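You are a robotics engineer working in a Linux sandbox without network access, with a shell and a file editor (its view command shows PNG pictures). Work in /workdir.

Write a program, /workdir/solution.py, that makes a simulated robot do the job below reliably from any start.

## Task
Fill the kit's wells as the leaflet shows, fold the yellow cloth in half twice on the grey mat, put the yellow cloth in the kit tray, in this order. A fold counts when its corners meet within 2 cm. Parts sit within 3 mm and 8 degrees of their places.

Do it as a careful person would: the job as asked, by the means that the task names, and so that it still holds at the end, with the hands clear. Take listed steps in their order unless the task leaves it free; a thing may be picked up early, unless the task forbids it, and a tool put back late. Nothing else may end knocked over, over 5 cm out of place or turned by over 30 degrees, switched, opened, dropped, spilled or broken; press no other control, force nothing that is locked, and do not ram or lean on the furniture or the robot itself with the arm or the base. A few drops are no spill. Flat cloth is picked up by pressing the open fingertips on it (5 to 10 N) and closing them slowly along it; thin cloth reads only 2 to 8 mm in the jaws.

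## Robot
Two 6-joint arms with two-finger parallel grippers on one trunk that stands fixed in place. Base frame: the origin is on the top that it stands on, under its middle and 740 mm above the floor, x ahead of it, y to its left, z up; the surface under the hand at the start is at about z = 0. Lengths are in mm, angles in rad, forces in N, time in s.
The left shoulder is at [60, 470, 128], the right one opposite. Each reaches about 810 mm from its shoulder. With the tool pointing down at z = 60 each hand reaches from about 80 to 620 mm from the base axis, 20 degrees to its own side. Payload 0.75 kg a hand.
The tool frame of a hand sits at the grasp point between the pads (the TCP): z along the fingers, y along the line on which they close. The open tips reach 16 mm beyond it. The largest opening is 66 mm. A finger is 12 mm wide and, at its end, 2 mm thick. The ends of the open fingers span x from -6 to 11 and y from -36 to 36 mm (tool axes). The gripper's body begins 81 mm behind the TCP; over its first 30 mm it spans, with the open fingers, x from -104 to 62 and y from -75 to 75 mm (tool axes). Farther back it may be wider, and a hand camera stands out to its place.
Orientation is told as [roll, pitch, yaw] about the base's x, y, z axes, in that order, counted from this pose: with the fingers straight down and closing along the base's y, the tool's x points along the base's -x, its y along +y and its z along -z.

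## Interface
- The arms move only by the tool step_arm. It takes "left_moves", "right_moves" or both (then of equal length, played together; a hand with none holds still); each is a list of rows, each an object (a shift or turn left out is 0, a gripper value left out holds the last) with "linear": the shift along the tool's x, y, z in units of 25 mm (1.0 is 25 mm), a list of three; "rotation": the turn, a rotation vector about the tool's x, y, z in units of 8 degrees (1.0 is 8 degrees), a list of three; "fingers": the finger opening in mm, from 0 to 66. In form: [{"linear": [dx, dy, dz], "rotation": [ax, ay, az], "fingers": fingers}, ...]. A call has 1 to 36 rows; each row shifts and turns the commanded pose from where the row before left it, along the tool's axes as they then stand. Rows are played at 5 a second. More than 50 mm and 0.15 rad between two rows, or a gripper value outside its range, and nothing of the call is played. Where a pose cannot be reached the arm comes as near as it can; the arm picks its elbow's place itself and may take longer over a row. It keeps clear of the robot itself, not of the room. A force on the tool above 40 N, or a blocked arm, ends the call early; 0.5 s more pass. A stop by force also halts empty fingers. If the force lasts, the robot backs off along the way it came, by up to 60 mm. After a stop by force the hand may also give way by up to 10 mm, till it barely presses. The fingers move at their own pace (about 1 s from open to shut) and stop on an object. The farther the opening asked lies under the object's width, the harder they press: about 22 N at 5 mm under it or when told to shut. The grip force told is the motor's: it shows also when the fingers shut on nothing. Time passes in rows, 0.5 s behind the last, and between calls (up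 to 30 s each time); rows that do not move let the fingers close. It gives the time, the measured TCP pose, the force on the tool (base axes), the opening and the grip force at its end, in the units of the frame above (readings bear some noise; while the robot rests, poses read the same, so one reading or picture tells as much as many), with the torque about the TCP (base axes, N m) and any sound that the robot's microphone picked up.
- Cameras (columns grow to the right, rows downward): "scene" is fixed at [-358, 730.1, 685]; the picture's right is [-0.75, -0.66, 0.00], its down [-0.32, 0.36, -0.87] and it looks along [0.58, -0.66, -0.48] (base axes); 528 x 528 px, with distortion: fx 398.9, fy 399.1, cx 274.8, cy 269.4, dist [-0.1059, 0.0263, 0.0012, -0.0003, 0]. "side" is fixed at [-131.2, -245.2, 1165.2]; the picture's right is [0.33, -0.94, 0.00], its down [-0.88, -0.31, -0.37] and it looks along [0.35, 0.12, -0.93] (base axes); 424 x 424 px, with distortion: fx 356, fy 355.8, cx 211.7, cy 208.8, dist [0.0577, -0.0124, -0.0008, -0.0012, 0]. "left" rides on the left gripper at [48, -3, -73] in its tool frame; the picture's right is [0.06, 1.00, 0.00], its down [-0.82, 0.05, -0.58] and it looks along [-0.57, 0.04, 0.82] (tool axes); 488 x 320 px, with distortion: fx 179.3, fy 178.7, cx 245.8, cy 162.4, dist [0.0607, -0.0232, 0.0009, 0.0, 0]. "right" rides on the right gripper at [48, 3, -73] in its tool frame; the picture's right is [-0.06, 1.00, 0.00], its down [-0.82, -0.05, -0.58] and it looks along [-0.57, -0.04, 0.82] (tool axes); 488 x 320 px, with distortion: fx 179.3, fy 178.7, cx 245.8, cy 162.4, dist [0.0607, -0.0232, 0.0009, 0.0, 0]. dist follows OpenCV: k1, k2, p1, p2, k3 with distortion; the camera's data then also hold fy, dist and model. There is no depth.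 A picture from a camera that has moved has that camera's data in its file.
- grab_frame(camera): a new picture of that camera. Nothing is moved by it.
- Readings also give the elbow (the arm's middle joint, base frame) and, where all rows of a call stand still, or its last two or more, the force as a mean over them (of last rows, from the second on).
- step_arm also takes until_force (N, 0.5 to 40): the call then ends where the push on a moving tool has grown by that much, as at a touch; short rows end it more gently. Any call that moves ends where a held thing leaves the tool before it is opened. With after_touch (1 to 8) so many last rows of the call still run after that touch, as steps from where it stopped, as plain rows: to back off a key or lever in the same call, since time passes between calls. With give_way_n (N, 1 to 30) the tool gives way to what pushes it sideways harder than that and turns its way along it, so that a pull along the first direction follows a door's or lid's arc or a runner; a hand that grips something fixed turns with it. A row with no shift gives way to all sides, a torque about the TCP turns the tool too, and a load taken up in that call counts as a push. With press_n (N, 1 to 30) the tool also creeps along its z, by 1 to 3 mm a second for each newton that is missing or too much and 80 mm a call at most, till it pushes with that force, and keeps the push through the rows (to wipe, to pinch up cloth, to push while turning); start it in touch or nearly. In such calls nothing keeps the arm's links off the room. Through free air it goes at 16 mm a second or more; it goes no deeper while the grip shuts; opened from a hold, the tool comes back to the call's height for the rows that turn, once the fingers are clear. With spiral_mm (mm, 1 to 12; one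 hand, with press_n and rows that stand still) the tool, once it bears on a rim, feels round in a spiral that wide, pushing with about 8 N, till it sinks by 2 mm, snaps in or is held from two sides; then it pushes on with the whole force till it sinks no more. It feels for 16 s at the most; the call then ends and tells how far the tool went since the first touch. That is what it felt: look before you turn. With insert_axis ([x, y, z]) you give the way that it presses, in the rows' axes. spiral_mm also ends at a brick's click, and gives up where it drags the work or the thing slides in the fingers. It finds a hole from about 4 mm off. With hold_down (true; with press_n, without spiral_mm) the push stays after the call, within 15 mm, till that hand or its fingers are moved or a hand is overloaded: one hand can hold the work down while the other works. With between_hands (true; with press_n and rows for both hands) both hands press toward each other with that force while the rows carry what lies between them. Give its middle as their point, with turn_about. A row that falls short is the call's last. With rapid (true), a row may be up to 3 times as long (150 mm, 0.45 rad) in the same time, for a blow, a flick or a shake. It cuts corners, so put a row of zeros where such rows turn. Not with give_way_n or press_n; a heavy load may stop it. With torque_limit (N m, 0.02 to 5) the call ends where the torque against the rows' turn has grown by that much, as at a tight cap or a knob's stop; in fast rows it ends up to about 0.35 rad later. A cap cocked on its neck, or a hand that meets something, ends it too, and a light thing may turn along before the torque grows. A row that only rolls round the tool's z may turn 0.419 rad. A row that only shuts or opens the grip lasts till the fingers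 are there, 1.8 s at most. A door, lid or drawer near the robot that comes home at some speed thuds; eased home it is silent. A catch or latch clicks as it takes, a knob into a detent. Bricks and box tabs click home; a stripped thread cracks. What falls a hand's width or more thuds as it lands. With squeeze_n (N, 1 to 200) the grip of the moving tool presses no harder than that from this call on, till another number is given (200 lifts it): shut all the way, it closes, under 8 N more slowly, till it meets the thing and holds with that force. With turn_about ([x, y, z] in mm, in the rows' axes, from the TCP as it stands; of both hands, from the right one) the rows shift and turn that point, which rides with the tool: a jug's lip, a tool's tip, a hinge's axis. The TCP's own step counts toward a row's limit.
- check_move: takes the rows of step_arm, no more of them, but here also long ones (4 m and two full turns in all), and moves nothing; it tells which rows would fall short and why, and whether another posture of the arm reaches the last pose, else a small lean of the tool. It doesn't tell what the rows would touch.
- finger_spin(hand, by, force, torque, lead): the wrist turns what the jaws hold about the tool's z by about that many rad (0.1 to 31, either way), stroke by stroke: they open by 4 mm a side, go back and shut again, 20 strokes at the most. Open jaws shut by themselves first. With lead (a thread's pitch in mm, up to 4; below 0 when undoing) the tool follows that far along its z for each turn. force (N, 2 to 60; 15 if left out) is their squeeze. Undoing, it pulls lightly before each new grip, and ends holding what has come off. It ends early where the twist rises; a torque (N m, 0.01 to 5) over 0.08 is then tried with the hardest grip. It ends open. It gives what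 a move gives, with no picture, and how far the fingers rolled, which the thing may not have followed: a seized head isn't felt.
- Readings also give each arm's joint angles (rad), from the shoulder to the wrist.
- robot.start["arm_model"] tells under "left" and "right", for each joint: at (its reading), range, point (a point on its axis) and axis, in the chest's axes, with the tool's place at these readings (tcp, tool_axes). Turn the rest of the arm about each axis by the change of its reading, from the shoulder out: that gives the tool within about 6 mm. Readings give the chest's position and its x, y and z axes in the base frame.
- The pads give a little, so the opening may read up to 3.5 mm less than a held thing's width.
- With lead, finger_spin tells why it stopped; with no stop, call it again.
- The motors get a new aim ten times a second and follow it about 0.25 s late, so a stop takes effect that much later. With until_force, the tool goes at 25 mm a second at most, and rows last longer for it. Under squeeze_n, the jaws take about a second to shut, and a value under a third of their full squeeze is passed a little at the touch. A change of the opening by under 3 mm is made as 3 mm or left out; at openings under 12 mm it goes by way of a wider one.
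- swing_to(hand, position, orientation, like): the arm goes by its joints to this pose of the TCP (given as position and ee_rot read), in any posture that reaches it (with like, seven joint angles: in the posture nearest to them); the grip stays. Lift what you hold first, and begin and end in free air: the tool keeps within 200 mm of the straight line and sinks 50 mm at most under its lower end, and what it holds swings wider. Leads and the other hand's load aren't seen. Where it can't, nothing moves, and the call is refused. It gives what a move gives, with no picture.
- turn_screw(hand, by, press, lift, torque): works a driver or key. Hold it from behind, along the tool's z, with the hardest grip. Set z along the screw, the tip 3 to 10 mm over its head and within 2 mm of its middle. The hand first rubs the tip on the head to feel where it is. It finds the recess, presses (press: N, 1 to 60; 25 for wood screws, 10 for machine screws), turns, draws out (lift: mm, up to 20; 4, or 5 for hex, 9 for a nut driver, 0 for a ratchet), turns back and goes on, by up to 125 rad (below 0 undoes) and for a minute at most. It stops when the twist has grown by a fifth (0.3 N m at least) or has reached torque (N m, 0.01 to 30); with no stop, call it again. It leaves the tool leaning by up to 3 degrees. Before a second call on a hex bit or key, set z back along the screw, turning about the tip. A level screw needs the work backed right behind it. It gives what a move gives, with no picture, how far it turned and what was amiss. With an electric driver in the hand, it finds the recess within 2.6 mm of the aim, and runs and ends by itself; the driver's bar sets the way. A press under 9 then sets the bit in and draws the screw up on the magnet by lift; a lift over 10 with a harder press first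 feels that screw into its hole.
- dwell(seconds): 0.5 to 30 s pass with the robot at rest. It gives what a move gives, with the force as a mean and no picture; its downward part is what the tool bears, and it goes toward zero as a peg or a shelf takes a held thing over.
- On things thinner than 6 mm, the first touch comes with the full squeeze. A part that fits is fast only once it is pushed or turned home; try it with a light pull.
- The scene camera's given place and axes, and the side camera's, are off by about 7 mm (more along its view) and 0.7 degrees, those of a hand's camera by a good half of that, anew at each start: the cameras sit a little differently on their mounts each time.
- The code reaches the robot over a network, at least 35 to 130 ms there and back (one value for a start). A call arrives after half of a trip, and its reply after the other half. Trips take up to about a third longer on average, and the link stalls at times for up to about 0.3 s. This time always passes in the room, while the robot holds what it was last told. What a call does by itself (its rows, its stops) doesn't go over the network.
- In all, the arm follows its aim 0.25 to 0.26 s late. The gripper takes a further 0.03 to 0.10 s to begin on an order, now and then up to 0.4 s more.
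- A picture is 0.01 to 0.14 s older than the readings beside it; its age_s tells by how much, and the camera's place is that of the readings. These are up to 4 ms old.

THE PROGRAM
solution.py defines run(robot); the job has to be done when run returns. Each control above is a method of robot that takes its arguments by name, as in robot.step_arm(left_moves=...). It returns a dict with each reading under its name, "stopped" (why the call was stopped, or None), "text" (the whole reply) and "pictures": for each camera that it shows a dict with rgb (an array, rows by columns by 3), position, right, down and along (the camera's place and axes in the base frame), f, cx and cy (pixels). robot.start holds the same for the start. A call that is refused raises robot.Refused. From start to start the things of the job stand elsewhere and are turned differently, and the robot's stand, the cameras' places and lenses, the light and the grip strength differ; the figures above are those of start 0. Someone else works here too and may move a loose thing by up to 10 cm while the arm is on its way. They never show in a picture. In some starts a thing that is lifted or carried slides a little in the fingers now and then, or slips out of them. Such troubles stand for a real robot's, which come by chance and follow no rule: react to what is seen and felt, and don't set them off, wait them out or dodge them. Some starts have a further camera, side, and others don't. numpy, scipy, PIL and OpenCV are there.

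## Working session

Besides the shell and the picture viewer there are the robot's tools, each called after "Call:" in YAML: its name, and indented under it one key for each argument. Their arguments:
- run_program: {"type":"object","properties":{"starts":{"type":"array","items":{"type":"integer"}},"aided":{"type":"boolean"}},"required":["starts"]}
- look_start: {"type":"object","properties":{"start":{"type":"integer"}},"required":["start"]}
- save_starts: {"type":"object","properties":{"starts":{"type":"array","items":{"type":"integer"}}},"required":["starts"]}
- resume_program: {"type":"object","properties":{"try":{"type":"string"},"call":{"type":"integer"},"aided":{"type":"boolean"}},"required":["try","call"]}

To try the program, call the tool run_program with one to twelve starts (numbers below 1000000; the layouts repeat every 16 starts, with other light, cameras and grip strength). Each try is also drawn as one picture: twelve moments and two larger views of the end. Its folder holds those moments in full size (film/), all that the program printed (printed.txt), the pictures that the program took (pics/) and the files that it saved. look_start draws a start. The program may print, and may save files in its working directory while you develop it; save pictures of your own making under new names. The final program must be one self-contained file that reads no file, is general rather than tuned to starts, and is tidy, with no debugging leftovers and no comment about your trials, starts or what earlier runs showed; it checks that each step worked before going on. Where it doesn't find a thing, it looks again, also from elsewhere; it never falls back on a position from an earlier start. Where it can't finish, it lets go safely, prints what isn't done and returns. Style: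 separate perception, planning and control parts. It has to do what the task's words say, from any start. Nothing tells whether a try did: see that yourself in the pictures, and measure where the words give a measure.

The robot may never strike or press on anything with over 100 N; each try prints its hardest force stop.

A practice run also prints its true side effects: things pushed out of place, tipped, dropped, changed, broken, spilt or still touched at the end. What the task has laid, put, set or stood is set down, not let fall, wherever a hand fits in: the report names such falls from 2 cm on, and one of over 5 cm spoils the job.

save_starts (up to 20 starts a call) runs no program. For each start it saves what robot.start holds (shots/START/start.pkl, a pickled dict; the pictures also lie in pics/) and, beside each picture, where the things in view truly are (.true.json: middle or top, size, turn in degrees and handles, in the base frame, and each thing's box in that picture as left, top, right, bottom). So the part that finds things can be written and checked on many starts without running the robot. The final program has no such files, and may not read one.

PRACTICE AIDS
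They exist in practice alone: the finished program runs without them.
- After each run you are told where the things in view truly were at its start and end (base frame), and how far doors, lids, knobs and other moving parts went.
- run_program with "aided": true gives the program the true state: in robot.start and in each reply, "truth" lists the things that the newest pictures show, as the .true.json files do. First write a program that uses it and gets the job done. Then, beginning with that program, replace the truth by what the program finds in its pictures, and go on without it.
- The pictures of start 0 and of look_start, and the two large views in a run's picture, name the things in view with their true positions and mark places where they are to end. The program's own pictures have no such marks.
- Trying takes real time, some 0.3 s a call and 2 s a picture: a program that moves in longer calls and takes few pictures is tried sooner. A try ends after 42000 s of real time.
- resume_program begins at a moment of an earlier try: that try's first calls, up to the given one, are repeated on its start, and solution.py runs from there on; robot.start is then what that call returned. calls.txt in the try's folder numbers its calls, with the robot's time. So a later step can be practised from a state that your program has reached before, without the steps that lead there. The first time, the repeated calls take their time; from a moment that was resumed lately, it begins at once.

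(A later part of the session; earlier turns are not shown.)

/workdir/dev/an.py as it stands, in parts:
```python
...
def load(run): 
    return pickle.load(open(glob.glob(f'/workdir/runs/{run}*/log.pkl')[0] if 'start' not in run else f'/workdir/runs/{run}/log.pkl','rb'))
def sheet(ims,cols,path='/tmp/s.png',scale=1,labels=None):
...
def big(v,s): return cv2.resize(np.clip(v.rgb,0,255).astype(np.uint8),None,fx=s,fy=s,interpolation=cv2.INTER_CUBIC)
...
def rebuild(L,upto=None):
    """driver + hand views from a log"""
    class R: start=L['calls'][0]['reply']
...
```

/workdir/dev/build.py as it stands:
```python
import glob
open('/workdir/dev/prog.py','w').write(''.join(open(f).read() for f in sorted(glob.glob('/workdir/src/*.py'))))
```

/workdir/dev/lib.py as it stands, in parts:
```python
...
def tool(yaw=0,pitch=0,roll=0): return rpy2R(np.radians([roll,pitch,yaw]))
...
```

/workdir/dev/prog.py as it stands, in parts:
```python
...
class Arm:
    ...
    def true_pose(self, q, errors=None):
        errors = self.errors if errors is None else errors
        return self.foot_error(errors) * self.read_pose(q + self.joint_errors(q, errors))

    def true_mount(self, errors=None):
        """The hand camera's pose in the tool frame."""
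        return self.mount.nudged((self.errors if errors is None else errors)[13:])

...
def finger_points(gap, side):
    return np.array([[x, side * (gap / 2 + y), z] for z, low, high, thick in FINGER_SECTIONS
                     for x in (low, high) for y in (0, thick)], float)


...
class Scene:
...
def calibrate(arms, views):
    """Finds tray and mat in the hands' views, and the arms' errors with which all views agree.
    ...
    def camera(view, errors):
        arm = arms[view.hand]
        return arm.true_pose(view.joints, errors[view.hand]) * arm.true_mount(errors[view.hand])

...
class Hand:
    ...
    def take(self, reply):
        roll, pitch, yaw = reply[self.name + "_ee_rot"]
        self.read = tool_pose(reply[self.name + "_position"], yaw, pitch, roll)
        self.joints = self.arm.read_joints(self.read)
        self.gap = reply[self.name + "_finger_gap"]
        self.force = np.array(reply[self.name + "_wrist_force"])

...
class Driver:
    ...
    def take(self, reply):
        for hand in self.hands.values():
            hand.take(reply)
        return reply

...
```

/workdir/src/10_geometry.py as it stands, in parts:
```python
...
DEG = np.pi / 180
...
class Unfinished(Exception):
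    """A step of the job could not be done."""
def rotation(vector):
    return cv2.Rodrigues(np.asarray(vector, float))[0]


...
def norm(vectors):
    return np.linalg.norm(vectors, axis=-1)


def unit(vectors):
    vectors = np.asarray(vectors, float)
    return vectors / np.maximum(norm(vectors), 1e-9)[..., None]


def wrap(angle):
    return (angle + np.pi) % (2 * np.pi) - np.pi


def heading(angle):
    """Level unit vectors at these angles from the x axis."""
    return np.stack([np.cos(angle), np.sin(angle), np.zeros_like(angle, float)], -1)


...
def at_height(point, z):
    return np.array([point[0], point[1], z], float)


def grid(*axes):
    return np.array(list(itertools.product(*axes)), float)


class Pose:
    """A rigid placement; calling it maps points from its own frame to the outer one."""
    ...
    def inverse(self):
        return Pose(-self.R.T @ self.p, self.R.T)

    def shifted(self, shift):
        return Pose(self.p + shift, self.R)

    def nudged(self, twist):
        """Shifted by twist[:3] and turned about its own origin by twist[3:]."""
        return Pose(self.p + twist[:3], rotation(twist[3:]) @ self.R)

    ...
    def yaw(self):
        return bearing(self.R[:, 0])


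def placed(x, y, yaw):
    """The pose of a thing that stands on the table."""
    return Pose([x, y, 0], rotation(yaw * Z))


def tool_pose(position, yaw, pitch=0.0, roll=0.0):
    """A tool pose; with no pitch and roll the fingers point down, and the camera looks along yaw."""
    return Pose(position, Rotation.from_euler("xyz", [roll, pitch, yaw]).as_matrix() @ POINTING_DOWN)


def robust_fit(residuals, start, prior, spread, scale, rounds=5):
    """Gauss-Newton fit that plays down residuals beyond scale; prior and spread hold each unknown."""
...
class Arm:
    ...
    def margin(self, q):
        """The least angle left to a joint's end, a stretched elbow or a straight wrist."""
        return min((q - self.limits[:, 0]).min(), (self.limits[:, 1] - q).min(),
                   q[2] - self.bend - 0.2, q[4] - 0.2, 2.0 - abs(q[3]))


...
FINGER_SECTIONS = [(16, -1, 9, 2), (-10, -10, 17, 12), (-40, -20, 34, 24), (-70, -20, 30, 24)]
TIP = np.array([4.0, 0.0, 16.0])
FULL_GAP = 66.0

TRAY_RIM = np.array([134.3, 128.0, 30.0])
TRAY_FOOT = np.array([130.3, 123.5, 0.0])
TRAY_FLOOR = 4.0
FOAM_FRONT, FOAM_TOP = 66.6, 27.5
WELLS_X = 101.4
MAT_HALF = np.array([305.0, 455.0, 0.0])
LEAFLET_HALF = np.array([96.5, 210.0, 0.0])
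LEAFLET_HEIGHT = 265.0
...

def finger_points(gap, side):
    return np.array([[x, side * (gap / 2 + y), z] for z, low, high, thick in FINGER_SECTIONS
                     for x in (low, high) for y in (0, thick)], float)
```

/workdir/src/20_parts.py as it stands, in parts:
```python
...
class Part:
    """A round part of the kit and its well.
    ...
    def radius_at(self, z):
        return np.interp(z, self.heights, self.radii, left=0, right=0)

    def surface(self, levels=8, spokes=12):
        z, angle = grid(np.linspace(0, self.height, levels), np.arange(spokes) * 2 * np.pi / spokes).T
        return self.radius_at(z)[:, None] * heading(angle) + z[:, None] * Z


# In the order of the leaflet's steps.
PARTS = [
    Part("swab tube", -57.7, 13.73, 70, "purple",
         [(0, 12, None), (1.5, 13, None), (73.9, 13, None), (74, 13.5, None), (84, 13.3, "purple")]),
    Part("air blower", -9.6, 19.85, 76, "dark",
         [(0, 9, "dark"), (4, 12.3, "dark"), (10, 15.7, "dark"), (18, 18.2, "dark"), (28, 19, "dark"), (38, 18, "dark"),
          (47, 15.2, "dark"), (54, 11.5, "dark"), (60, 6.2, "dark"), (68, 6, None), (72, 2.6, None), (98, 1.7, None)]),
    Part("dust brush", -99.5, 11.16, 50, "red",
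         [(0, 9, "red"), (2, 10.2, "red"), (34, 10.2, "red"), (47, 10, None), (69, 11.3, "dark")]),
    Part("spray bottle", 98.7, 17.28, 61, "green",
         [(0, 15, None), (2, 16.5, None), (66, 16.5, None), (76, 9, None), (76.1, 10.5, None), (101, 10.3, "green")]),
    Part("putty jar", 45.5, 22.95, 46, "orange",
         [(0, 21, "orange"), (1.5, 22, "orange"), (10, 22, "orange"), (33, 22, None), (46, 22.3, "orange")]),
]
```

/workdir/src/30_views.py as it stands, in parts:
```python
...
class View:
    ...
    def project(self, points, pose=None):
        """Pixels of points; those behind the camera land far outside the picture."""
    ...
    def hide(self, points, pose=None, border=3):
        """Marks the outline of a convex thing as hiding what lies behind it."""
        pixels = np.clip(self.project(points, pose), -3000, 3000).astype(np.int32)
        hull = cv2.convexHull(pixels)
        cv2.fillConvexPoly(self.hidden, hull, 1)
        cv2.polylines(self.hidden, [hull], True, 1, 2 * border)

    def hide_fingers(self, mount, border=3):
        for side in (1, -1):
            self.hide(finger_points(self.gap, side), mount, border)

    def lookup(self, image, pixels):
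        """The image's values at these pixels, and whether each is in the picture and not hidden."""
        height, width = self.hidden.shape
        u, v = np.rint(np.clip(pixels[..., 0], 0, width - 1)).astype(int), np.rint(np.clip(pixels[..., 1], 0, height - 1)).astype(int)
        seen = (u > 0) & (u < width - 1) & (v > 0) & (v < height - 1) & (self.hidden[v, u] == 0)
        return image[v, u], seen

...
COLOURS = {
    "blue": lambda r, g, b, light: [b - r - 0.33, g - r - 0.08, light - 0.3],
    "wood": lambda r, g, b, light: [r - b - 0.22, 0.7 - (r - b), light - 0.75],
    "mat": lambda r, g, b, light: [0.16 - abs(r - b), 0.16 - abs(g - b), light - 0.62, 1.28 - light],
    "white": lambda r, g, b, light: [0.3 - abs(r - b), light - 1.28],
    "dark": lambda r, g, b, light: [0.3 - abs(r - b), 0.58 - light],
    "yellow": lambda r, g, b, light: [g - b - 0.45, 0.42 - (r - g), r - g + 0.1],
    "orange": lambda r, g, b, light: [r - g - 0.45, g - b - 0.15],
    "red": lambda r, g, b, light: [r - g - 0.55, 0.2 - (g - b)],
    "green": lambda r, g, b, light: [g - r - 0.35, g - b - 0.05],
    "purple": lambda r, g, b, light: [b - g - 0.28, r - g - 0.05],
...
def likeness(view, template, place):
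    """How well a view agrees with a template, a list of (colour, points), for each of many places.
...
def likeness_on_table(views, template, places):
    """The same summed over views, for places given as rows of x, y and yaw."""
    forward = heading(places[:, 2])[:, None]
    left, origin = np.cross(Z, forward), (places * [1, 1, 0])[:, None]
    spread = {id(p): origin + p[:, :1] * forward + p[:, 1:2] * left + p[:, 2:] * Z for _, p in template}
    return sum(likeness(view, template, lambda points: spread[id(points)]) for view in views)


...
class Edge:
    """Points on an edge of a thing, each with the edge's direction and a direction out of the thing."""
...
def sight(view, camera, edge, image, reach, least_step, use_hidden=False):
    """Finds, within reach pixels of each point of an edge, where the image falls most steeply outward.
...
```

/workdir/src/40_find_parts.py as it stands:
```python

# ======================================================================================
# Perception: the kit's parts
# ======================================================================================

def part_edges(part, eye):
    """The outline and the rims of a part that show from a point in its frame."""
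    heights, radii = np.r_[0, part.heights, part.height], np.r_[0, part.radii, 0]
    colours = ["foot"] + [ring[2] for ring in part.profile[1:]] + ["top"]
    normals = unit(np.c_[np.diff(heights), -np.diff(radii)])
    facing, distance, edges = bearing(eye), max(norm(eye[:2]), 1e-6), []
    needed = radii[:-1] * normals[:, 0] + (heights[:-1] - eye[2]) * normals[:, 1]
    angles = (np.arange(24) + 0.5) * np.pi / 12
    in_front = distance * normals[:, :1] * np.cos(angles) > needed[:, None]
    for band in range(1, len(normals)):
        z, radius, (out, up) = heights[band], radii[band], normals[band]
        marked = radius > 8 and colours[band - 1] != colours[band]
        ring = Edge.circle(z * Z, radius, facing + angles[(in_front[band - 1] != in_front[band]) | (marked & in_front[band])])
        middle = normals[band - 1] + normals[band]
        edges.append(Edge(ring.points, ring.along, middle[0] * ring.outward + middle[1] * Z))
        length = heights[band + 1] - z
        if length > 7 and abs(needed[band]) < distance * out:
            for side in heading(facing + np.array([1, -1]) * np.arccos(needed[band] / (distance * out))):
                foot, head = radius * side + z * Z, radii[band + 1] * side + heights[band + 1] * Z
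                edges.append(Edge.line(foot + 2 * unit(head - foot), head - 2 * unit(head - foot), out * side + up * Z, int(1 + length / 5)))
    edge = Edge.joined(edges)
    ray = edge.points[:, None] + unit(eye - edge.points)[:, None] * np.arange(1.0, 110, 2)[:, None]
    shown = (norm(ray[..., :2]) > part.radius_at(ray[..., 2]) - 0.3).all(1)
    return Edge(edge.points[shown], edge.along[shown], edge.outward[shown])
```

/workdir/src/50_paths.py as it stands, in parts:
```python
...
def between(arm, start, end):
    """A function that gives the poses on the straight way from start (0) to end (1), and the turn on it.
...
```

View /tmp/s.png

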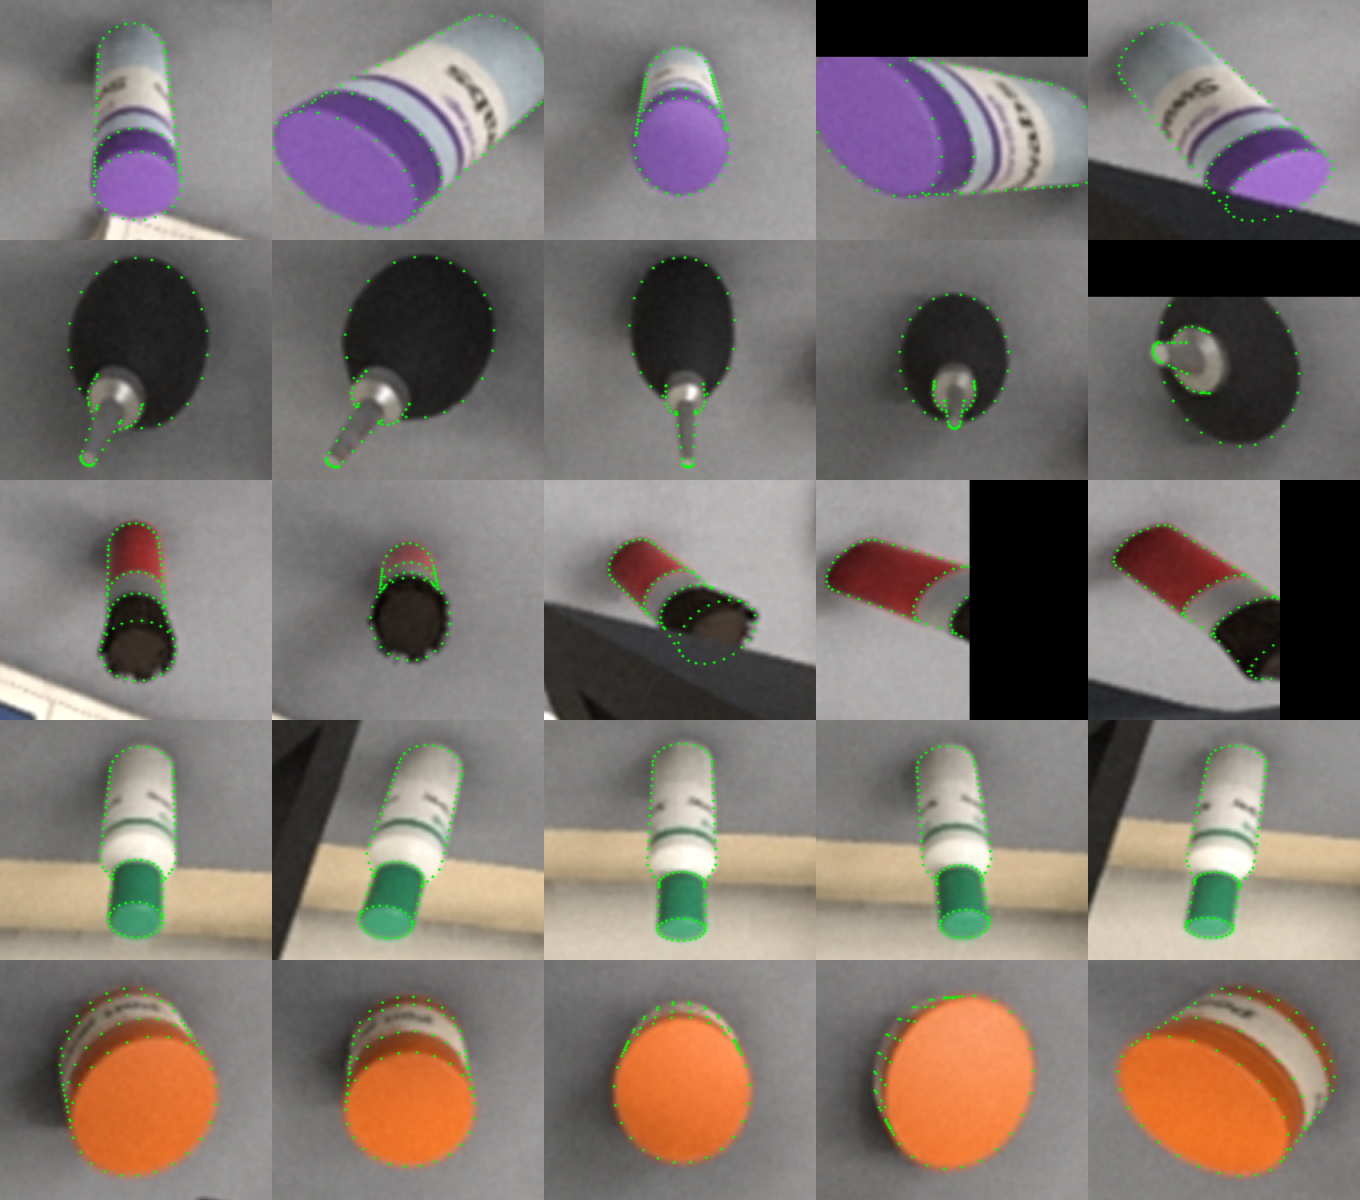

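```bash
cd /workdir && sed -i "s/^print(L\['calls'\]\[0\].*/print([t for t in L['calls'][0]['reply']['truth'] if t['name'] in ('kit tray','grey mat')])/" /tmp/a.py && python3 /tmp/a.py
```

```text
[{'name': 'grey mat', 'top': [272.0, -70.0, 0.0], 'size': [910.0, 610.0], 'yaw': -90.0}, {'name': 'kit tray', 'top': [93.0, -220.0, 4.0], 'size': [246.0, 194.0], 'yaw': -90.0}, {'name': 'kit tray', 'centre': [125.0, -220.0, 15.0], 'size': [256.0, 268.0, 30.0], 'yaw': -90.0, 'tilt': 0, 'foot_top_z': [0.0, 30.0]}]
8.943117141723633 0.2407969641380599
0.23777975825831144 0.14265669760960392
rim [-0.99 -0.23 -0.  ] foot [-0.06  2.59  4.56] well [-0.16 -0.95  0.6 ] front [-0.95  0.92] mat [ 5.21  5.13 -0.43]
left [np.float64(6.199999999999989), np.float64(5.400000000000034), np.float64(7.199999999999989), np.float64(6.199999999999989), np.float64(6.300000000000011), np.float64(6.399999999999977), np.float64(4.5), np.float64(4.699999999999989)]
right [np.float64(0.0), np.float64(0.5), np.float64(0.6999999999999886), np.float64(0.19999999999998863), np.float64(0.5), np.float64(0.6999999999999886), np.float64(0.10000000000002274), np.float64(0.09999999999999432)]
```

```bash
cd /workdir && python3 - <<'E'
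import re
p='src/10_geometry.py'; s=open(p).read()
s=s.replace("""TRAY_RIM = np.array([134.3, 128.0, 30.0])
TRAY_FOOT = np.array([130.3, 123.5, 0.0])""","""TRAY_RIM = np.array([133.4, 127.8, 30.4])
TRAY_FOOT = np.array([130.2, 126.1, 5.0])""").replace("66.6, 27.5","65.7, 28.5").replace("WELLS_X = 101.4","WELLS_X = 100.5").replace("[305.0, 455.0, 0.0]","[310.0, 460.0, 0.0]")
s=s.replace("""TIP = np.array([4.0, 0.0, 16.0])
""","""TIP = np.array([4.0, 0.0, 16.0])
PAD = np.array([4.0, 0.0, 10.0])
""")
s+='''

def hand_points(gap):
    """Points on those faces of a hand that can meet something, in the tool frame."""
    sections = np.array(FINGER_SECTIONS[::-1], float)
    fingers = []
    for z in (16, 7, -2, -11, -21, -32, -44, -57):
        low, high, thick = (np.interp(z, sections[:, 0], column) for column in sections.T[1:])
        sides = gap / 2 + np.linspace(0, thick, 2 + int(thick / 13))
        fingers.append(grid(np.linspace(low, high, 2 + int((high - low) / 13)), np.r_[sides, -sides], [z]))
    wrist = [48 * heading(np.arange(12) * np.pi / 6) + z * Z for z in (-125, -160, -195, -230)]
    return np.concatenate(fingers + wrist + [grid(np.linspace(-22, 28, 5), np.linspace(-78, 78, 13), [-72]),
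                                             grid([40, 52, 64], [-18, -6, 6, 18], [-68]),
                                             grid(np.linspace(-112, -36, 7), np.linspace(-33, 33, 6), [-85]),
                                             grid([-112, 66], [-30, 0, 30], [-115, -145])])
'''
open(p,'w').write(s)
p='src/20_parts.py'; s=open(p).read()
s=s[:s.index('PARTS = [')]+'''PARTS = [
    Part("swab tube", -57.6, 13.73, 62, "purple",
         [(0, 12.1, None), (1, 13.1, None), (71.7, 13.1, None), (83.5, 13.1, "purple")]),
    Part("air blower", -9.6, 19.85, 66, "dark",
         [(0, 16.1, "dark"), (3.5, 17, "dark"), (7.5, 17.9, "dark"), (12.3, 18.7, "dark"), (18, 19.1, "dark"),
          (23.6, 19.2, "dark"), (29.3, 18.8, "dark"), (35, 18, "dark"), (40.7, 16.6, "dark"), (45.4, 15, "dark"),
          (50.2, 12.7, "dark"), (54, 10.1, "dark"), (57.8, 6.1, "dark"), (67.8, 6.1, None), (72.6, 3, None),
          (97.3, 1.5, None)]),
    Part("dust brush", -99.4, 11.16, 41, "red",
         [(0, 9, "red"), (1, 10, "red"), (37.6, 10, "red"), (50.4, 9.5, None), (69, 11.7, "dark")]),
    Part("spray bottle", 98.6, 17.28, 52, "green",
         [(0, 15.6, None), (1, 16.6, None), (65.3, 16.6, None), (76.7, 10.5, None), (99.5, 10.5, "green")]),
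    Part("putty jar", 45.4, 22.95, 37, "orange",
         [(0, 21, "orange"), (1, 22, "orange"), (8.6, 22, "orange"), (30, 22, None), (44.7, 22, "orange")]),
]
'''
s=s.replace('''    def surface(self, levels=8, spokes=12):
        z, angle = grid(np.linspace(0, self.height, levels), np.arange(spokes) * 2 * np.pi / spokes).T
        return self.radius_at(z)[:, None] * heading(angle) + z[:, None] * Z
''','''    def colour_at(self, z):
        return self.profile[np.clip(np.searchsorted(self.heights, z), 1, len(self.profile) - 1)][2]

    def rings(self, heights, spokes=12, beyond=0.0):
        """Points round the part at these heights, on its surface or so far beyond it."""
        z, angle = grid(heights, np.arange(spokes) * 2 * np.pi / spokes).T
        return (self.radius_at(z)[:, None] + beyond) * heading(angle) + z[:, None] * Z

    def is_clear(self, points, eye, reaches, room):
        """Whether the line from each point toward the eye stays that much outside the part at these reaches."""
        line = points[:, None] + unit(eye - points)[:, None] * reaches[:, None]
        inside = (line[..., 2] > 0) & (line[..., 2] < self.height)
        return ~(inside & (norm(line[..., :2]) < self.radius_at(line[..., 2]) + room)).any(1)
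''')
open(p,'w').write(s)

p='src/30_views.py'; s=open(p).read()
s+='''

def track(views, sighter, place, spread, reaches):
    """Fits a thing's pose, place(unknowns), to its edges; gives it and the count of edge points that agree."""
    def misses(x):
        frame = place(x).inverse()
        return np.concatenate([seen.misses(view, frame * view.pose) for view, seen in zip(views, found)])

    x = np.zeros(len(spread))
    for reach in reaches:
        found = [sighter(view, place(x).inverse() * view.pose, reach) for view in views]
        x = robust_fit(misses, x, 0, np.array(spread, float), reach / 6, rounds=3)
    return place(x), int((abs(misses(x)) < 0.7).sum())


def on_table(pose):
    """The ways in which a thing can move on the table: along x, along y and in yaw."""
    return lambda x: pose.nudged(np.array([x[0], x[1], 0, 0, 0, x[2]]))
'''
open(p,'w').write(s)

p='src/40_find_parts.py'; s=open(p).read()
s=s[:s.index('    ray = edge.points[:, None]')]+'''    shown = part.is_clear(edge.points, eye, np.arange(1.0, 110, 2), -0.3)
    return Edge(edge.points[shown], edge.along[shown], edge.outward[shown])


def part_sighter(part):
    return lambda view, camera, reach: sight(view, camera, part_edges(part, camera.p), view.rgb, reach, 14)


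def part_template(part, eye):
    """The coloured spots of a part that show from a point in its frame, and spots just beside them."""
    heights = np.arange(3, part.height - 2, 4)
    top = np.r_[[part.height * Z], part.rings([part.height], 8, -0.4 * part.radii[-1])]
    template = []
    for colour in {ring[2] for ring in part.profile} - {None}:
        own = [z for z in heights if part.colour_at(z) == colour]
        on = np.r_[part.rings(own), top[:len(top) * (part.colour_at(part.height) == colour)]]
        beside = np.r_[part.rings(own[::2], 16, 4), part.rings([max(own) + 2], 16, 4)]
        template += [(colour, on[part.is_clear(on, eye, np.arange(4.0, 110, 3), 0.2)]),
                     ("not " + colour, beside[part.is_clear(beside, eye, np.arange(-110.0, 110, 3), 2)])]
    return template


def part_likeness(views, part, poses):
    """For each of some poses close together, how well the views agree with it; about 1 for each view that does."""
    origins, turns = np.array([pose.p for pose in poses]), np.array([pose.R.T for pose in poses])
    total = 0
    for view in views:
        template = [entry for entry in part_template(part, poses[len(poses) // 2].inverse()(view.pose.p)) if len(entry[1])]
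        for colour, points in template:
            weight = 1 if colour.endswith(part.mark) else 0.3
            total = total + weight * (0.35 if colour.startswith("not") else 0.65) / len(points) * likeness(
                view, [(colour, points)], lambda points: points @ turns + origins[:, None])
    return total


def shows_mark(views, part, pose):
    """The share of the part's marked spots in sight that have the mark's colour, and the count of those in sight."""
    agree = []
    for view in views:
        points = dict(part_template(part, pose.inverse()(view.pose.p)))[part.mark]
        values, seen = view.lookup(view.colour(part.mark), view.project(pose(points)))
        agree.extend(values[seen] > 0)
    return np.sum(agree) / max(len(agree), 1), len(agree)


def fit_part(views, part, place, spread, axes):
    """The pose of a part, first by its colours among place(x) for x on a grid, then by its edges; None if not there."""
    options = grid(*axes)
    scores = part_likeness(views, part, [place(x) for x in options]) - 0.01 * norm(options / spread)
    best = options[scores.argmax()]
    pose, agreeing = track(views, part_sighter(part), lambda x: place(best + x), spread, (5, 3, 2))
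    share, count = shows_mark(views, part, pose)
    return pose if agreeing >= 15 and count >= 5 and share > 0.5 else None


def fit_resting_part(views, part, pose, reach=12):
    shifts = np.arange(-reach, reach + 1, 2.0)
    return fit_part(views, part, on_table(pose), [6, 6, 0.01], (shifts, shifts, [0]))


def fit_held_part(view, part, tool, hold):
    """The pose of a part in the tool frame; it may have slid in the fingers or swung about them."""
    def place(x):
        return tool * Pose(PAD).nudged(np.r_[x, 0]) * Pose(-PAD) * hold

    pose = fit_part([view], part, place, [2, 1, 4, 0.02, 0.08],
                    (np.arange(-6, 7, 2), [-1.5, 0, 1.5], np.arange(-6, 19, 3), [0], np.arange(-18, 19, 3) * DEG))
    return pose and tool.inverse() * pose


def search_part(views, part, scene):
    """Looks for a standing part all over the table; None if it isn't found."""
    heights = [z for z in np.arange(part.height - 1, 8, -6) if part.colour_at(z) == part.mark][:5]
    template = [(part.mark, np.r_[np.outer(heights, Z), part.rings(heights[:1], 4, -0.5 * part.radius_at(heights[0]))]),
                ("not " + part.mark, part.rings(heights[-1:], 6, 16))]
    places = grid(np.arange(20, 640, 6), np.arange(-620, 400, 6), [0])
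    places = places[needed_lift(scene, places[:, None] + 6 * Z, 5, without=PARTS) <= 0]
    scores = likeness_on_table(views, template, places)
    for _ in range(4):
        best = places[scores.argmax()]
        pose = fit_resting_part(views, part, placed(*best), reach=8)
        if pose:
            return pose
        scores[norm(places - best) < 30] = -np.inf
    return None
'''
open(p,'w').write(s)

p='src/50_paths.py'; s=open(p).read()
s+='''

# ======================================================================================
# Planning: keeping clear of things
# ======================================================================================

# The robot's own mast and arm feet: x, y, radius and height.
ROBOT_FOOTPRINTS = [(0, 0, 55, 600), (60, 470, 108, 200), (60, -470, 108, 200)]


def needed_lift(scene, points, margin, without=()):
    """How far each set of points has to rise to keep a margin from all on the table; below 0, how far it may sink."""
    flat = points.reshape(-1, 3)
    top = np.full(len(flat), -margin)
    if scene.tray not in without:
        on_tray = (abs(scene.tray.inverse()(flat)[:, :2]) < TRAY_RIM[:2] + margin).all(1)
        top[on_tray] = TRAY_RIM[2] - 0.6 * margin
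    x, y, _ = abs(scene.leaflet.inverse()(flat)).T - (margin + 4)
    top = np.maximum(top, np.where((y < LEAFLET_HALF[1]) & (x < LEAFLET_HALF[0]), LEAFLET_HEIGHT * (1 - np.maximum(x, 0) / LEAFLET_HALF[0]), -margin))
    discs = list(ROBOT_FOOTPRINTS)
    for part, pose in scene.parts.items():
        if part not in without:
            lean = norm(pose.R[:2, 2])
            for z in np.linspace(part.height, 0, 9):
                radius = max(part.radius_at(z - 8 * (z > 8)), 5)
                discs.append((*pose(z * Z)[:2], radius, pose(z * Z)[2] + lean * radius))
    for x, y, radius, height in discs:
        near = (flat[:, 0] - x) ** 2 + (flat[:, 1] - y) ** 2 < (radius + margin) ** 2
        top[near] = np.maximum(top[near], height)
    return (top + margin - flat[:, 2]).reshape(points.shape[:-1]).max(-1)


def room_for(scene, points, without=(), margins=(2, 4, 6, 9, 12, 16)):
    """The largest of the margins that each set of points keeps from all on the table, or 0."""
    return np.max([margin * (needed_lift(scene, points, margin, without) <= 0) for margin in margins], 0)


def route_over(arm, scene, start, end, body, margin, without=(), via=None):
    """Poses from above start to above end, as low as the points of body, in the tool frame, can pass."""
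    way, turn = between(arm, start, end)
    shares = np.linspace(0, 1, 3 + int(max(norm(end.p - start.p), 100 * turn) / 15))
    bend = np.zeros(3) if via is None else via
    poses = [way(share).shifted(np.sin(np.pi * share) * bend) for share in shares]
    lifts = np.maximum(needed_lift(scene, np.array([pose(body) for pose in poses]), margin, without), 0)
    heights = np.array([pose.p[2] for pose in poses]) + lifts
    apart = np.maximum(abs(np.arange(len(poses))[:, None] - np.arange(len(poses))) - 1, 0)
    heights = (heights - 18 * apart).max(1)
    return [Pose(at_height(pose.p, z), pose.R) for pose, z in zip(poses, heights)]


def lowest_route(arm, scene, start, end, body, margin, without=()):
    """Of the straight route and some bent ones within reach, the one that stays lowest."""
    aside = unit(np.cross(end.p - start.p, Z))
    routes = [route_over(arm, scene, start, end, body, margin, without, bend * aside) for bend in (0, 25, -25, 50, -50, 85, -85)]

    def cost(route):
        points = np.array([pose.p for pose in route])
        beyond_reach = min(arm.margin(arm.joints(pose)) for pose in route) < 0
        return 1e3 * beyond_reach + points[:, 2].max() + points[:, 2].mean() + 0.1 * norm(np.diff(points, axis=0)).sum()
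    return min(routes, key=cost)


# ======================================================================================
# Planning: grasps
# ======================================================================================

YAWS = np.arange(-180, 180, 15) * DEG


def open_gap(part):
    return min(2 * part.radius_at(part.grip_height) + 20, FULL_GAP)


def release_gap(part):
    return max(2 * part.radius_at(part.grip_height), 2 * part.radii[-1]) + 9


def merits(arm, scene, poses, gap, without):
    """How good each tool pose is, by its room and by the arm's ease there and above it; very low if impossible."""
    room = room_for(scene, np.array([pose(hand_points(gap)) for pose in poses]), without)
    joints = np.array([arm.joints(pose) for pose in poses])
    ease = np.array([min(arm.margin(q), arm.margin(arm.joints(pose.shifted(70 * Z)))) for q, pose in zip(joints, poses)])
    return room + 12 * np.minimum(ease, 0.35) - 1e3 * ((room == 0) | (ease < 0.03)), joints


def plan_transfer(arm, scene, part):
    """The best tool pose to grasp a standing part with, and the part's pose in its well that goes with it."""
    standing, best = scene.parts[part], (-500, None, None)
    for pitch in np.array([0, -12, 12, -25, -38, -50]) * DEG:
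        grasps = [tool_pose(standing(part.grip_height * Z), yaw, pitch) * Pose(-PAD) for yaw in YAWS]
        seats = [scene.tray * part.well * placed(0, 0, yaw) for yaw in YAWS]
        hold = tool_pose(part.grip_height * Z, 0, pitch) * Pose(-PAD)
        picking, from_joints = merits(arm, scene, grasps, open_gap(part), [part])
        placing, to_joints = merits(arm, scene, [seat * hold for seat in seats], release_gap(part), [part, scene.tray])
        merit = picking[:, None] + placing - 2 * abs(from_joints[:, 5:] - to_joints[:, 5]) - 10 * abs(pitch) - 0.5 * abs(to_joints[:, 5])
        pick, place = np.unravel_index(merit.argmax(), merit.shape)
        if merit[pick, place] > best[0]:
            best = merit[pick, place], grasps[pick], seats[place]
    if best[1] is None:
        raise Unfinished(f"the hand can't get at the {part.name}")
    return best[1:]
'''
open(p,'w').write(s)
E
python3 dev/build.py; cat > /tmp/a.py <<'E'
import sys,time; sys.path.insert(0,'/workdir/dev')
from an import *
L=load('008_start2'); d,views=rebuild(L,28); t=time.time()
scene,miss=calibrate(d.arms,views); print(time.time()-t,miss,scene.tray.p,scene.tray.yaw/DEG,scene.mat.p)
T=L['calls'][0]['truth']
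off=scene.tray*placed(125,-220,0).inverse()
for part in PARTS:
    t=time.time(); p=search_part(views,part,scene); scene.parts[part]=p
    print(part.name,p and p.p-off(at_height(T[part.name]['centre'],0)),p and shows_mark(views,part,p),round(time.time()-t,1))
arm=d.arms['right']
for part in PARTS:
    t=time.time(); g,seat=plan_transfer(arm,scene,part); hold=g.inverse()*Pose(scene.parts[part].p,rotation(Z*(g.yaw+np.pi)))
    body=np.r_[hand_points(30),hold(part.rings(np.linspace(0,part.height,6)))]
    r=lowest_route(arm,scene,g.shifted(8*Z),(seat*hold.inverse()).shifted(31*Z),body,10,[part])
    print(part.name,g.p,round(wrap(g.yaw+np.pi)/DEG),round(np.arccos(-g.R[2,2])/DEG),round(seat.yaw/DEG),round(time.time()-t,1),np.array([p.p[2]-g.p[2] for p in r]).round())
    scene.parts[part]=seat
for c in L['calls']:
    if 'until_force' in c['kw']: d.take(c['reply']); print(d.hands['left'].pose(TIP))
E
python3 /tmp/a.py
```

```text
5.434220790863037 0.18593626605295693 [ 123.3 -220.4    0. ] -0.9444330308971023 [271.7 -73.1   0. ]
swab tube [-0.4 -0.3  0. ] (np.float64(0.8848167539267016), 191) 0.6
air blower [-0.9 -1.3  0. ] (np.float64(0.8407079646017699), 791) 0.7
dust brush [-0.3 -0.8  0. ] (np.float64(0.5776805251641138), 457) 0.7
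spray bottle [-0.2 -1.   0. ] (np.float64(0.6025641025641025), 234) 0.7
putty jar [ 9.2 -2.8  0. ] (np.float64(0.5566666666666666), 300) 1.0
swab tube [ 319.2 -191.1   72. ] 45 0 44 0.4 [11. 13. 16. 19. 22. 34. 34. 34. 34. 35. 35.]
air blower [ 319.1 -408.1   76. ] 45 0 89 0.5 [19. 37. 55. 55. 55. 55. 55. 55. 55. 37. 34. 34. 34. 34. 35. 35.]
dust brush [314.1 -62.6  51.6] 105 12 89 0.5 [ 9. 11. 19. 37. 52. 63. 63. 63. 50. 44. 33. 24. 26. 27. 28. 30. 34. 52. 52. 52. 35.]
spray bottle [ 507.6 -366.7   62. ] 15 0 59 0.5 [ 9. 10. 11. 12. 13. 19. 37. 55. 55. 55. 55. 55. 55. 55. 37. 25. 26. 27. 34. 34. 34. 34. 34. 34. 34. 35. 35.]
putty jar [ 351.6 -324.9   47. ] 45 0 74 0.5 [10. 12. 13. 15. 17. 19. 21. 22. 24. 34. 34. 42. 50. 50. 50. 42.]
[337.1 302.1   0.2]
[334.9 202.1   0.1]
[131.  289.    0.9]
```

```bash
cd /workdir && cat > /tmp/a.py <<'E'
import sys,time; sys.path.insert(0,'/workdir/dev')
from an import *
L=load('008_start2'); d,views=rebuild(L,28); t=time.time()
scene,miss=calibrate(d.arms,views)
T=L['calls'][0]['truth']
off=scene.tray*placed(125,-220,0).inverse()
np.set_printoptions(precision=2)
for part in PARTS:
    pose=Pose(off(at_height(T[part.name]['centre'],0))); A=[]
    for v in views:
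        pts=dict(part_template(part,pose.inverse()(v.pose.p)))[part.mark]
        c,seen=v.lookup(cv2.GaussianBlur(v.balanced,(0,0),.7),v.project(pose(pts))); A.append(c[seen])
    A=np.concatenate(A); l=A.mean(1,keepdims=True); r,g,b=(A/(l+.1)).T
    print(part.name,[ (n,np.percentile(x,[10,30,50,90])) for n,x in (('r-g',r-g),('g-b',g-b),('l',l))])
ims=[]
pal=dict(orange=(255,128,0),red=(255,0,0),green=(0,255,0),purple=(200,0,255),dark=(0,0,0),yellow=(255,255,0),blue=(0,100,255),wood=(150,120,80),white=(255,255,255))
for v in views[1:8:2]:
    im=np.full(v.rgb.shape,128,np.uint8)
    for k,c in pal.items(): im[v.colour(k)>0]=c
    im[v.hidden>0]=im[v.hidden>0]//2+[0,60,60]
    ims+=[v.rgb,im]
sheet(ims,4,scale=.8)
E
python3 /tmp/a.py
```

```text
swab tube [('r-g', array([0.12, 0.19, 0.24, 0.28])), ('g-b', array([-0.56, -0.52, -0.48, -0.26])), ('l', array([0.63, 0.75, 0.88, 1.08]))]
air blower [('r-g', array([-0.  ,  0.01,  0.02,  0.11])), ('g-b', array([-0.03, -0.01,  0.01,  0.12])), ('l', array([0.18, 0.26, 0.31, 0.68]))]
dust brush [('r-g', array([0.25, 0.44, 0.65, 1.16])), ('g-b', array([-0.  ,  0.01,  0.01,  0.03])), ('l', array([0.36, 0.45, 0.52, 0.75]))]
spray bottle [('r-g', array([-0.74, -0.61, -0.45, -0.12])), ('g-b', array([0.16, 0.23, 0.29, 0.35])), ('l', array([0.58, 0.66, 0.75, 1.05]))]
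putty jar [('r-g', array([0.15, 0.28, 0.46, 0.81])), ('g-b', array([-0.09,  0.13,  0.24,  0.48])), ('l', array([0.61, 0.71, 0.8 , 1.02]))]
```

View /tmp/s.png

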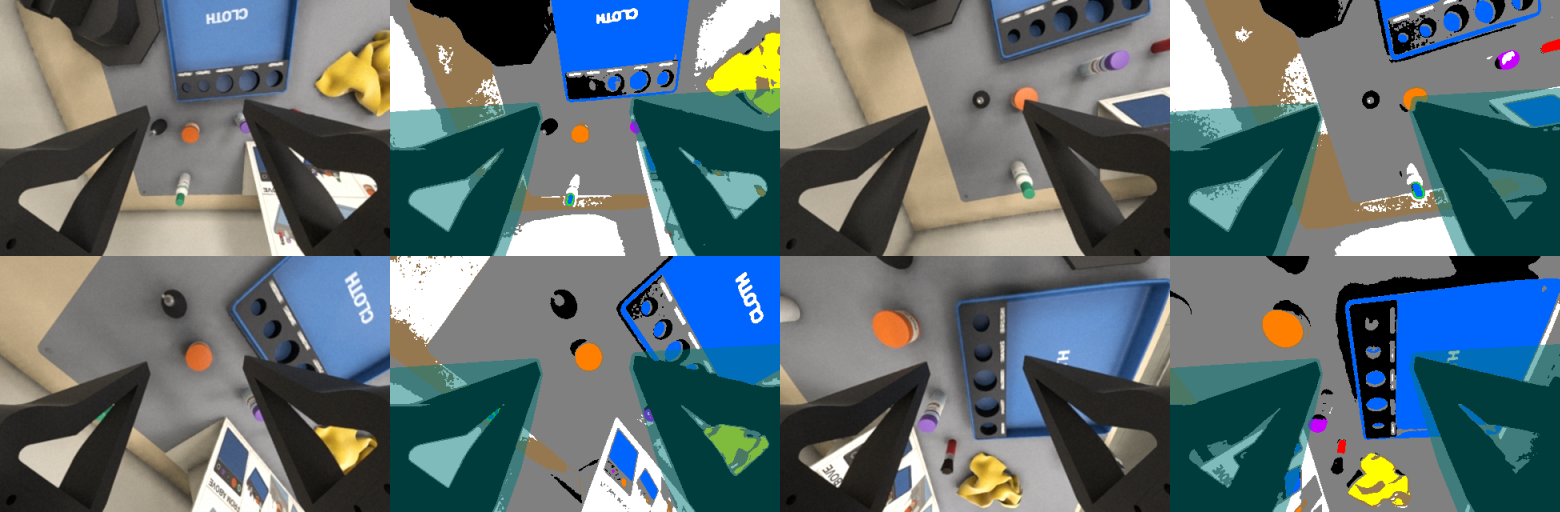

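```bash
cd /workdir && python3 - <<'E'
p='src/30_views.py'; s=open(p).read()
s=s.replace("""        for side in (1, -1):
            self.hide(finger_points(self.gap, side), mount, border)
""","""        for side, first in itertools.product((1, -1), range(0, 12, 4)):
            self.hide(finger_points(self.gap, side)[first:first + 8], mount, border)
""")
s=s.replace('[b - r - 0.33, g - r - 0.08, light - 0.3]','[b - r - 0.33, g - r - 0.08, b - g, light - 0.3]')
s=s.replace('[r - g - 0.45, g - b - 0.15]','[r - g - 0.42, g - b - 0.12]').replace('[r - g - 0.55, 0.2 - (g - b)]','[r - g - 0.35, 0.15 - abs(g - b)]').replace('[g - r - 0.35, g - b - 0.05]','[g - r - 0.25, g - b - 0.05]')
open(p,'w').write(s)
p='src/40_find_parts.py'; s=open(p).read()
s=s.replace("np.arange(4.0, 110, 3), 0.2)])","np.arange(4.0, 110, 3), 1.2)])")
open(p,'w').write(s)
E
python3 dev/build.py; cat > /tmp/a.py <<'E'
import sys,time; sys.path.insert(0,'/workdir/dev')
from an import *
L=load('008_start2'); d,views=rebuild(L,28); t=time.time()
scene,miss=calibrate(d.arms,views); print(time.time()-t,miss,scene.tray.p,scene.tray.yaw/DEG,scene.mat.p)
T=L['calls'][0]['truth']
off=scene.tray*placed(125,-220,0).inverse()
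_,allv=rebuild(L); close=allv[16:]
for v in close:
    a=d.arms[v.hand]; v.pose=a.true_pose(v.joints)*a.true_mount(); v.hide_fingers(a.true_mount())
for k,part in enumerate(PARTS):
    t=time.time(); p=search_part(views,part,scene); scene.parts[part]=p; c=off(at_height(T[part.name]['centre'],0))
    print(part.name,p and p.p-c,p and shows_mark(views,part,p),round(time.time()-t,1))
    for v in close:
        if v.lookup(v.hidden,v.project(c+40*Z))[1]:
            p=fit_resting_part([v],part,Pose(c+[6,-5,0])); print('  ',p and (p.p-c)[:2],p and round(shows_mark([v],part,p)[0],2),end='')
    print()
ims=[]
for v in views[1:5:2]:
    im=big(v,1); im[v.hidden>0]=im[v.hidden>0]//2+[0,60,60]; ims.append(im)
sheet(ims,2)
E
python3 /tmp/a.py
```

```text
6.735034465789795 0.18536225952241897 [ 123.3 -220.4    0. ] -0.9388534085226361 [271.8 -73.1   0. ]
swab tube [-0.4 -0.3  0. ] (np.float64(0.9235668789808917), 157) 0.6
   [-0.7 -0.2] 1.0   [-0.6 -0.5] 1.0   [-0.7  0.7] 1.0   [-0.8 -0.3] 1.0   [-1.1 -0.1] 1.0   [-0.8  0.5] 1.0   [-0.6  0.5] 1.0   [-0.7  0.5] 1.0   None None
air blower [-0.9 -1.3  0. ] (np.float64(0.8687392055267703), 579) 0.7
   [-0.8 -0.7] 1.0   [-0.5 -0.7] 1.0   [-1.1 -1.1] 1.0   [-0.7 -0.7] 1.0   [-0.9 -0.8] 1.0   [-0.6 -1.2] 1.0
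dust brush [-0.3 -0.8  0. ] (np.float64(0.9362416107382551), 298) 0.7
   [-0.5 -0.5] 1.0   None None   [-0.7 -0.8] 0.96   [-0.4  0.2] 1.0
spray bottle [-0.2 -1.   0. ] (np.float64(0.7745098039215687), 204) 0.6
   [ 0.8 -0.7] 0.97   [ 1.3 -0.5] 1.0   [ 0.3 -1.1] 0.91   [ 0.8 -0.8] 0.97   [ 0.5 -1. ] 0.88   [ 0.9 -1.5] 0.94
putty jar [-0.3 -0.9  0. ] (np.float64(0.6067961165048543), 206) 0.6
   [-0.8 -0.9] 0.79   [-0.5 -1. ] 0.89   [3.6 5. ] 0.79   [-0.6 -0.5] 1.0   [-0.3 -0.4] 0.8   [-0.6 -0.1] 1.0   [-0.4 -0.9] 0.7
```

View /tmp/s.png

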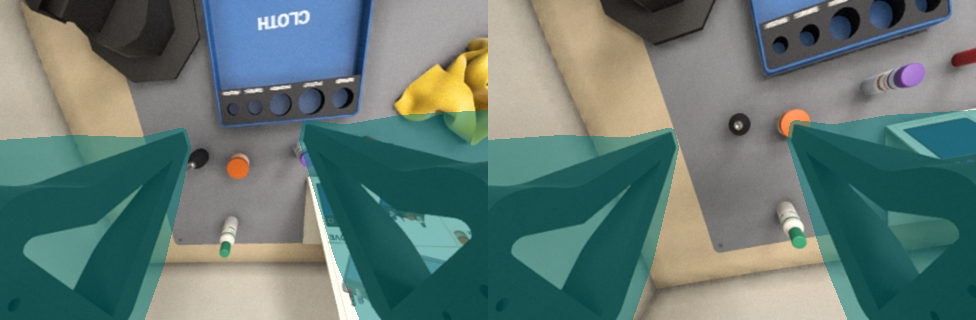

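```bash
cd /workdir && python3 - <<'E'
p='src/10_geometry.py'; s=open(p).read()
a=s.index('def finger_points'); b=s.index('def hand_points')
s=s[:a]+s[b:]
s=s.replace('''TIP = np.array([4.0''','''# A finger as the hand's camera sees it: two convex pieces, with y counted from the opening.
FINGER_PIECES = np.array([[(9.3, 0, 16.3), (-1, 0, 16.3), (9.3, 2, 16.3), (15, 11, -10), (17.5, 17, -27), (-25, 5, -60), (0, 30, -55)],
                          [(17, 14, -20), (17.5, 17, -27), (20, 30, -36), (17, 60, -40), (0, 60, -55), (-25, 5, -60), (0, 5, -20)]])
TIP = np.array([4.0''')
open(p,'w').write(s)
p='src/30_views.py'; s=open(p).read()
s=s.replace("""        for side, first in itertools.product((1, -1), range(0, 12, 4)):
            self.hide(finger_points(self.gap, side)[first:first + 8], mount, border)
""","""        for side, piece in itertools.product((1, -1), FINGER_PIECES):
            self.hide((piece + self.gap / 2 * Y) * [1, side, 1], mount, border)
""")
open(p,'w').write(s)
p='src/20_parts.py'; s=open(p).read()
s=s.replace('(0, 12.1, None), (1, 13.1, None), (71.7, 13.1, None)','(0, 12.1, "pale"), (1, 13.1, "pale"), (71.7, 13.1, "pale")').replace('(67.8, 6.1, None), (72.6, 3, None)','(67.8, 6.1, "steel"), (72.6, 3, "steel")').replace('(97.3, 1.5, None)','(97.3, 1.5, "steel")').replace('9.5, None','9.5, "steel"')
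s=s.replace('(0, 15.6, None), (1, 16.6, None), (65.3, 16.6, None), (76.7, 10.5, None)','(0, 15.6, "pale"), (1, 16.6, "pale"), (65.3, 16.6, "pale"), (76.7, 10.5, "pale")').replace('(0, 21, "orange"), (1, 22, "orange"), (8.6, 22, "orange"), (30, 22, None)','(0, 21, "rust"), (1, 22, "rust"), (8.6, 22, "rust"), (30, 22, "pale")')
open(p,'w').write(s)
p='src/40_find_parts.py'; s=open(p).read()
s=s.replace("for colour in {ring[2] for ring in part.profile} - {None}:","for colour in sorted({ring[2] for ring in part.profile} & set(COLOURS)):")
open(p,'w').write(s)
E
python3 dev/build.py; cat > /tmp/a.py <<'E'
import sys,time; sys.path.insert(0,'/workdir/dev')
from an import *
L=load('008_start2'); d,views=rebuild(L,28); t=time.time()
scene,miss=calibrate(d.arms,views); print(time.time()-t,miss,scene.tray.p,scene.tray.yaw/DEG,scene.mat.p)
ims=[]
for v in views[0:2]:
    im=big(v,1); im[v.hidden>0]=im[v.hidden>0]//2+[0,60,60]; ims.append(im)
import ana
R=ana.load('006_start6') if hasattr(ana,'load') else None
import pickle,glob,json
for f in sorted(glob.glob('/workdir/runs/006_start6/pics/*right*.png'))[:12]: print(f)
sheet(ims,2)
E
python3 /tmp/a.py; cat dev/ana.py | head -30
```

```text
5.7315146923065186 0.1907098805156354 [ 123.2 -220.5    0. ] -0.8976712447037861 [272.  -73.3   0. ]
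/workdir/runs/006_start6/pics/000_right.png
/workdir/runs/006_start6/pics/018_right.png
/workdir/runs/006_start6/pics/020_right.png
/workdir/runs/006_start6/pics/023_right.png
/workdir/runs/006_start6/pics/025_right.png
/workdir/runs/006_start6/pics/027_right.png
/workdir/runs/006_start6/pics/030_right.png
import sys; sys.path.insert(0,'/workdir/dev')
from lib import *
import glob
def load(run): return pickle.load(open(f'/workdir/runs/{run}/log.pkl','rb'))
def grabs(run,cam=None): return [e for e in load(run) if e['kind']=='grab' and (cam is None or e['cam']==cam)]
def pic(e): return e['reply']['pictures'][e['cam']]
def sheet(ims,cols,path='/tmp/a.png',scale=1):
    ims=[cv2.resize(i,None,fx=scale,fy=scale,interpolation=cv2.INTER_CUBIC if scale>1 else cv2.INTER_AREA) for i in ims]
    H=max(i.shape[0] for i in ims); W=max(i.shape[1] for i in ims)
    ims=[np.pad(i,((0,H-i.shape[0]),(0,W-i.shape[1]),(0,0))) for i in ims]
    while len(ims)%cols: ims.append(ims[0]*0)
    cv2.imwrite(path,np.vstack([np.hstack(ims[i:i+cols]) for i in range(0,len(ims),cols)])[:,:,::-1])
def camof(p):
    R=np.array([p['right'],p['down'],p['along']],float).T; u,_,v=np.linalg.svd(R)
    return np.array(p['position'],float),u@v
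def Kof(p): return np.array([[p['f'],0,p['cx']],[0,p['fy'],p['cy']],[0,0,1.]])
def proj(p,X,pose=None):
    c,R=pose or camof(p); Y=(np.asarray(X,float)-c)@R
    x=Y[...,0]/Y[...,2]; y=Y[...,1]/Y[...,2]; k1,k2,p1,p2,k3=p['dist']; r=x*x+y*y
    g=1+k1*r+k2*r*r+k3*r**3
    return np.stack([p['f']*(x*g+2*p1*x*y+p2*(r+2*x*x))+p['cx'],p['fy']*(y*g+p1*(r+2*y*y)+2*p2*x*y)+p['cy']],-1)
def rays(p,uv,pose=None):
    c,R=pose or camof(p)
    n=cv2.undistortPointsIter(np.asarray(uv,float).reshape(-1,1,2),Kof(p),np.array(p['dist'],float),None,None,(3,30,1e-6))[:,0]
    return np.c_[n,np.ones(len(n))]@R.T
def onplane(p,uv,z,pose=None):
    c,R=pose or camof(p); d=rays(p,uv,pose); return c+d*((z-c[2])/d[:,2])[:,None]
```

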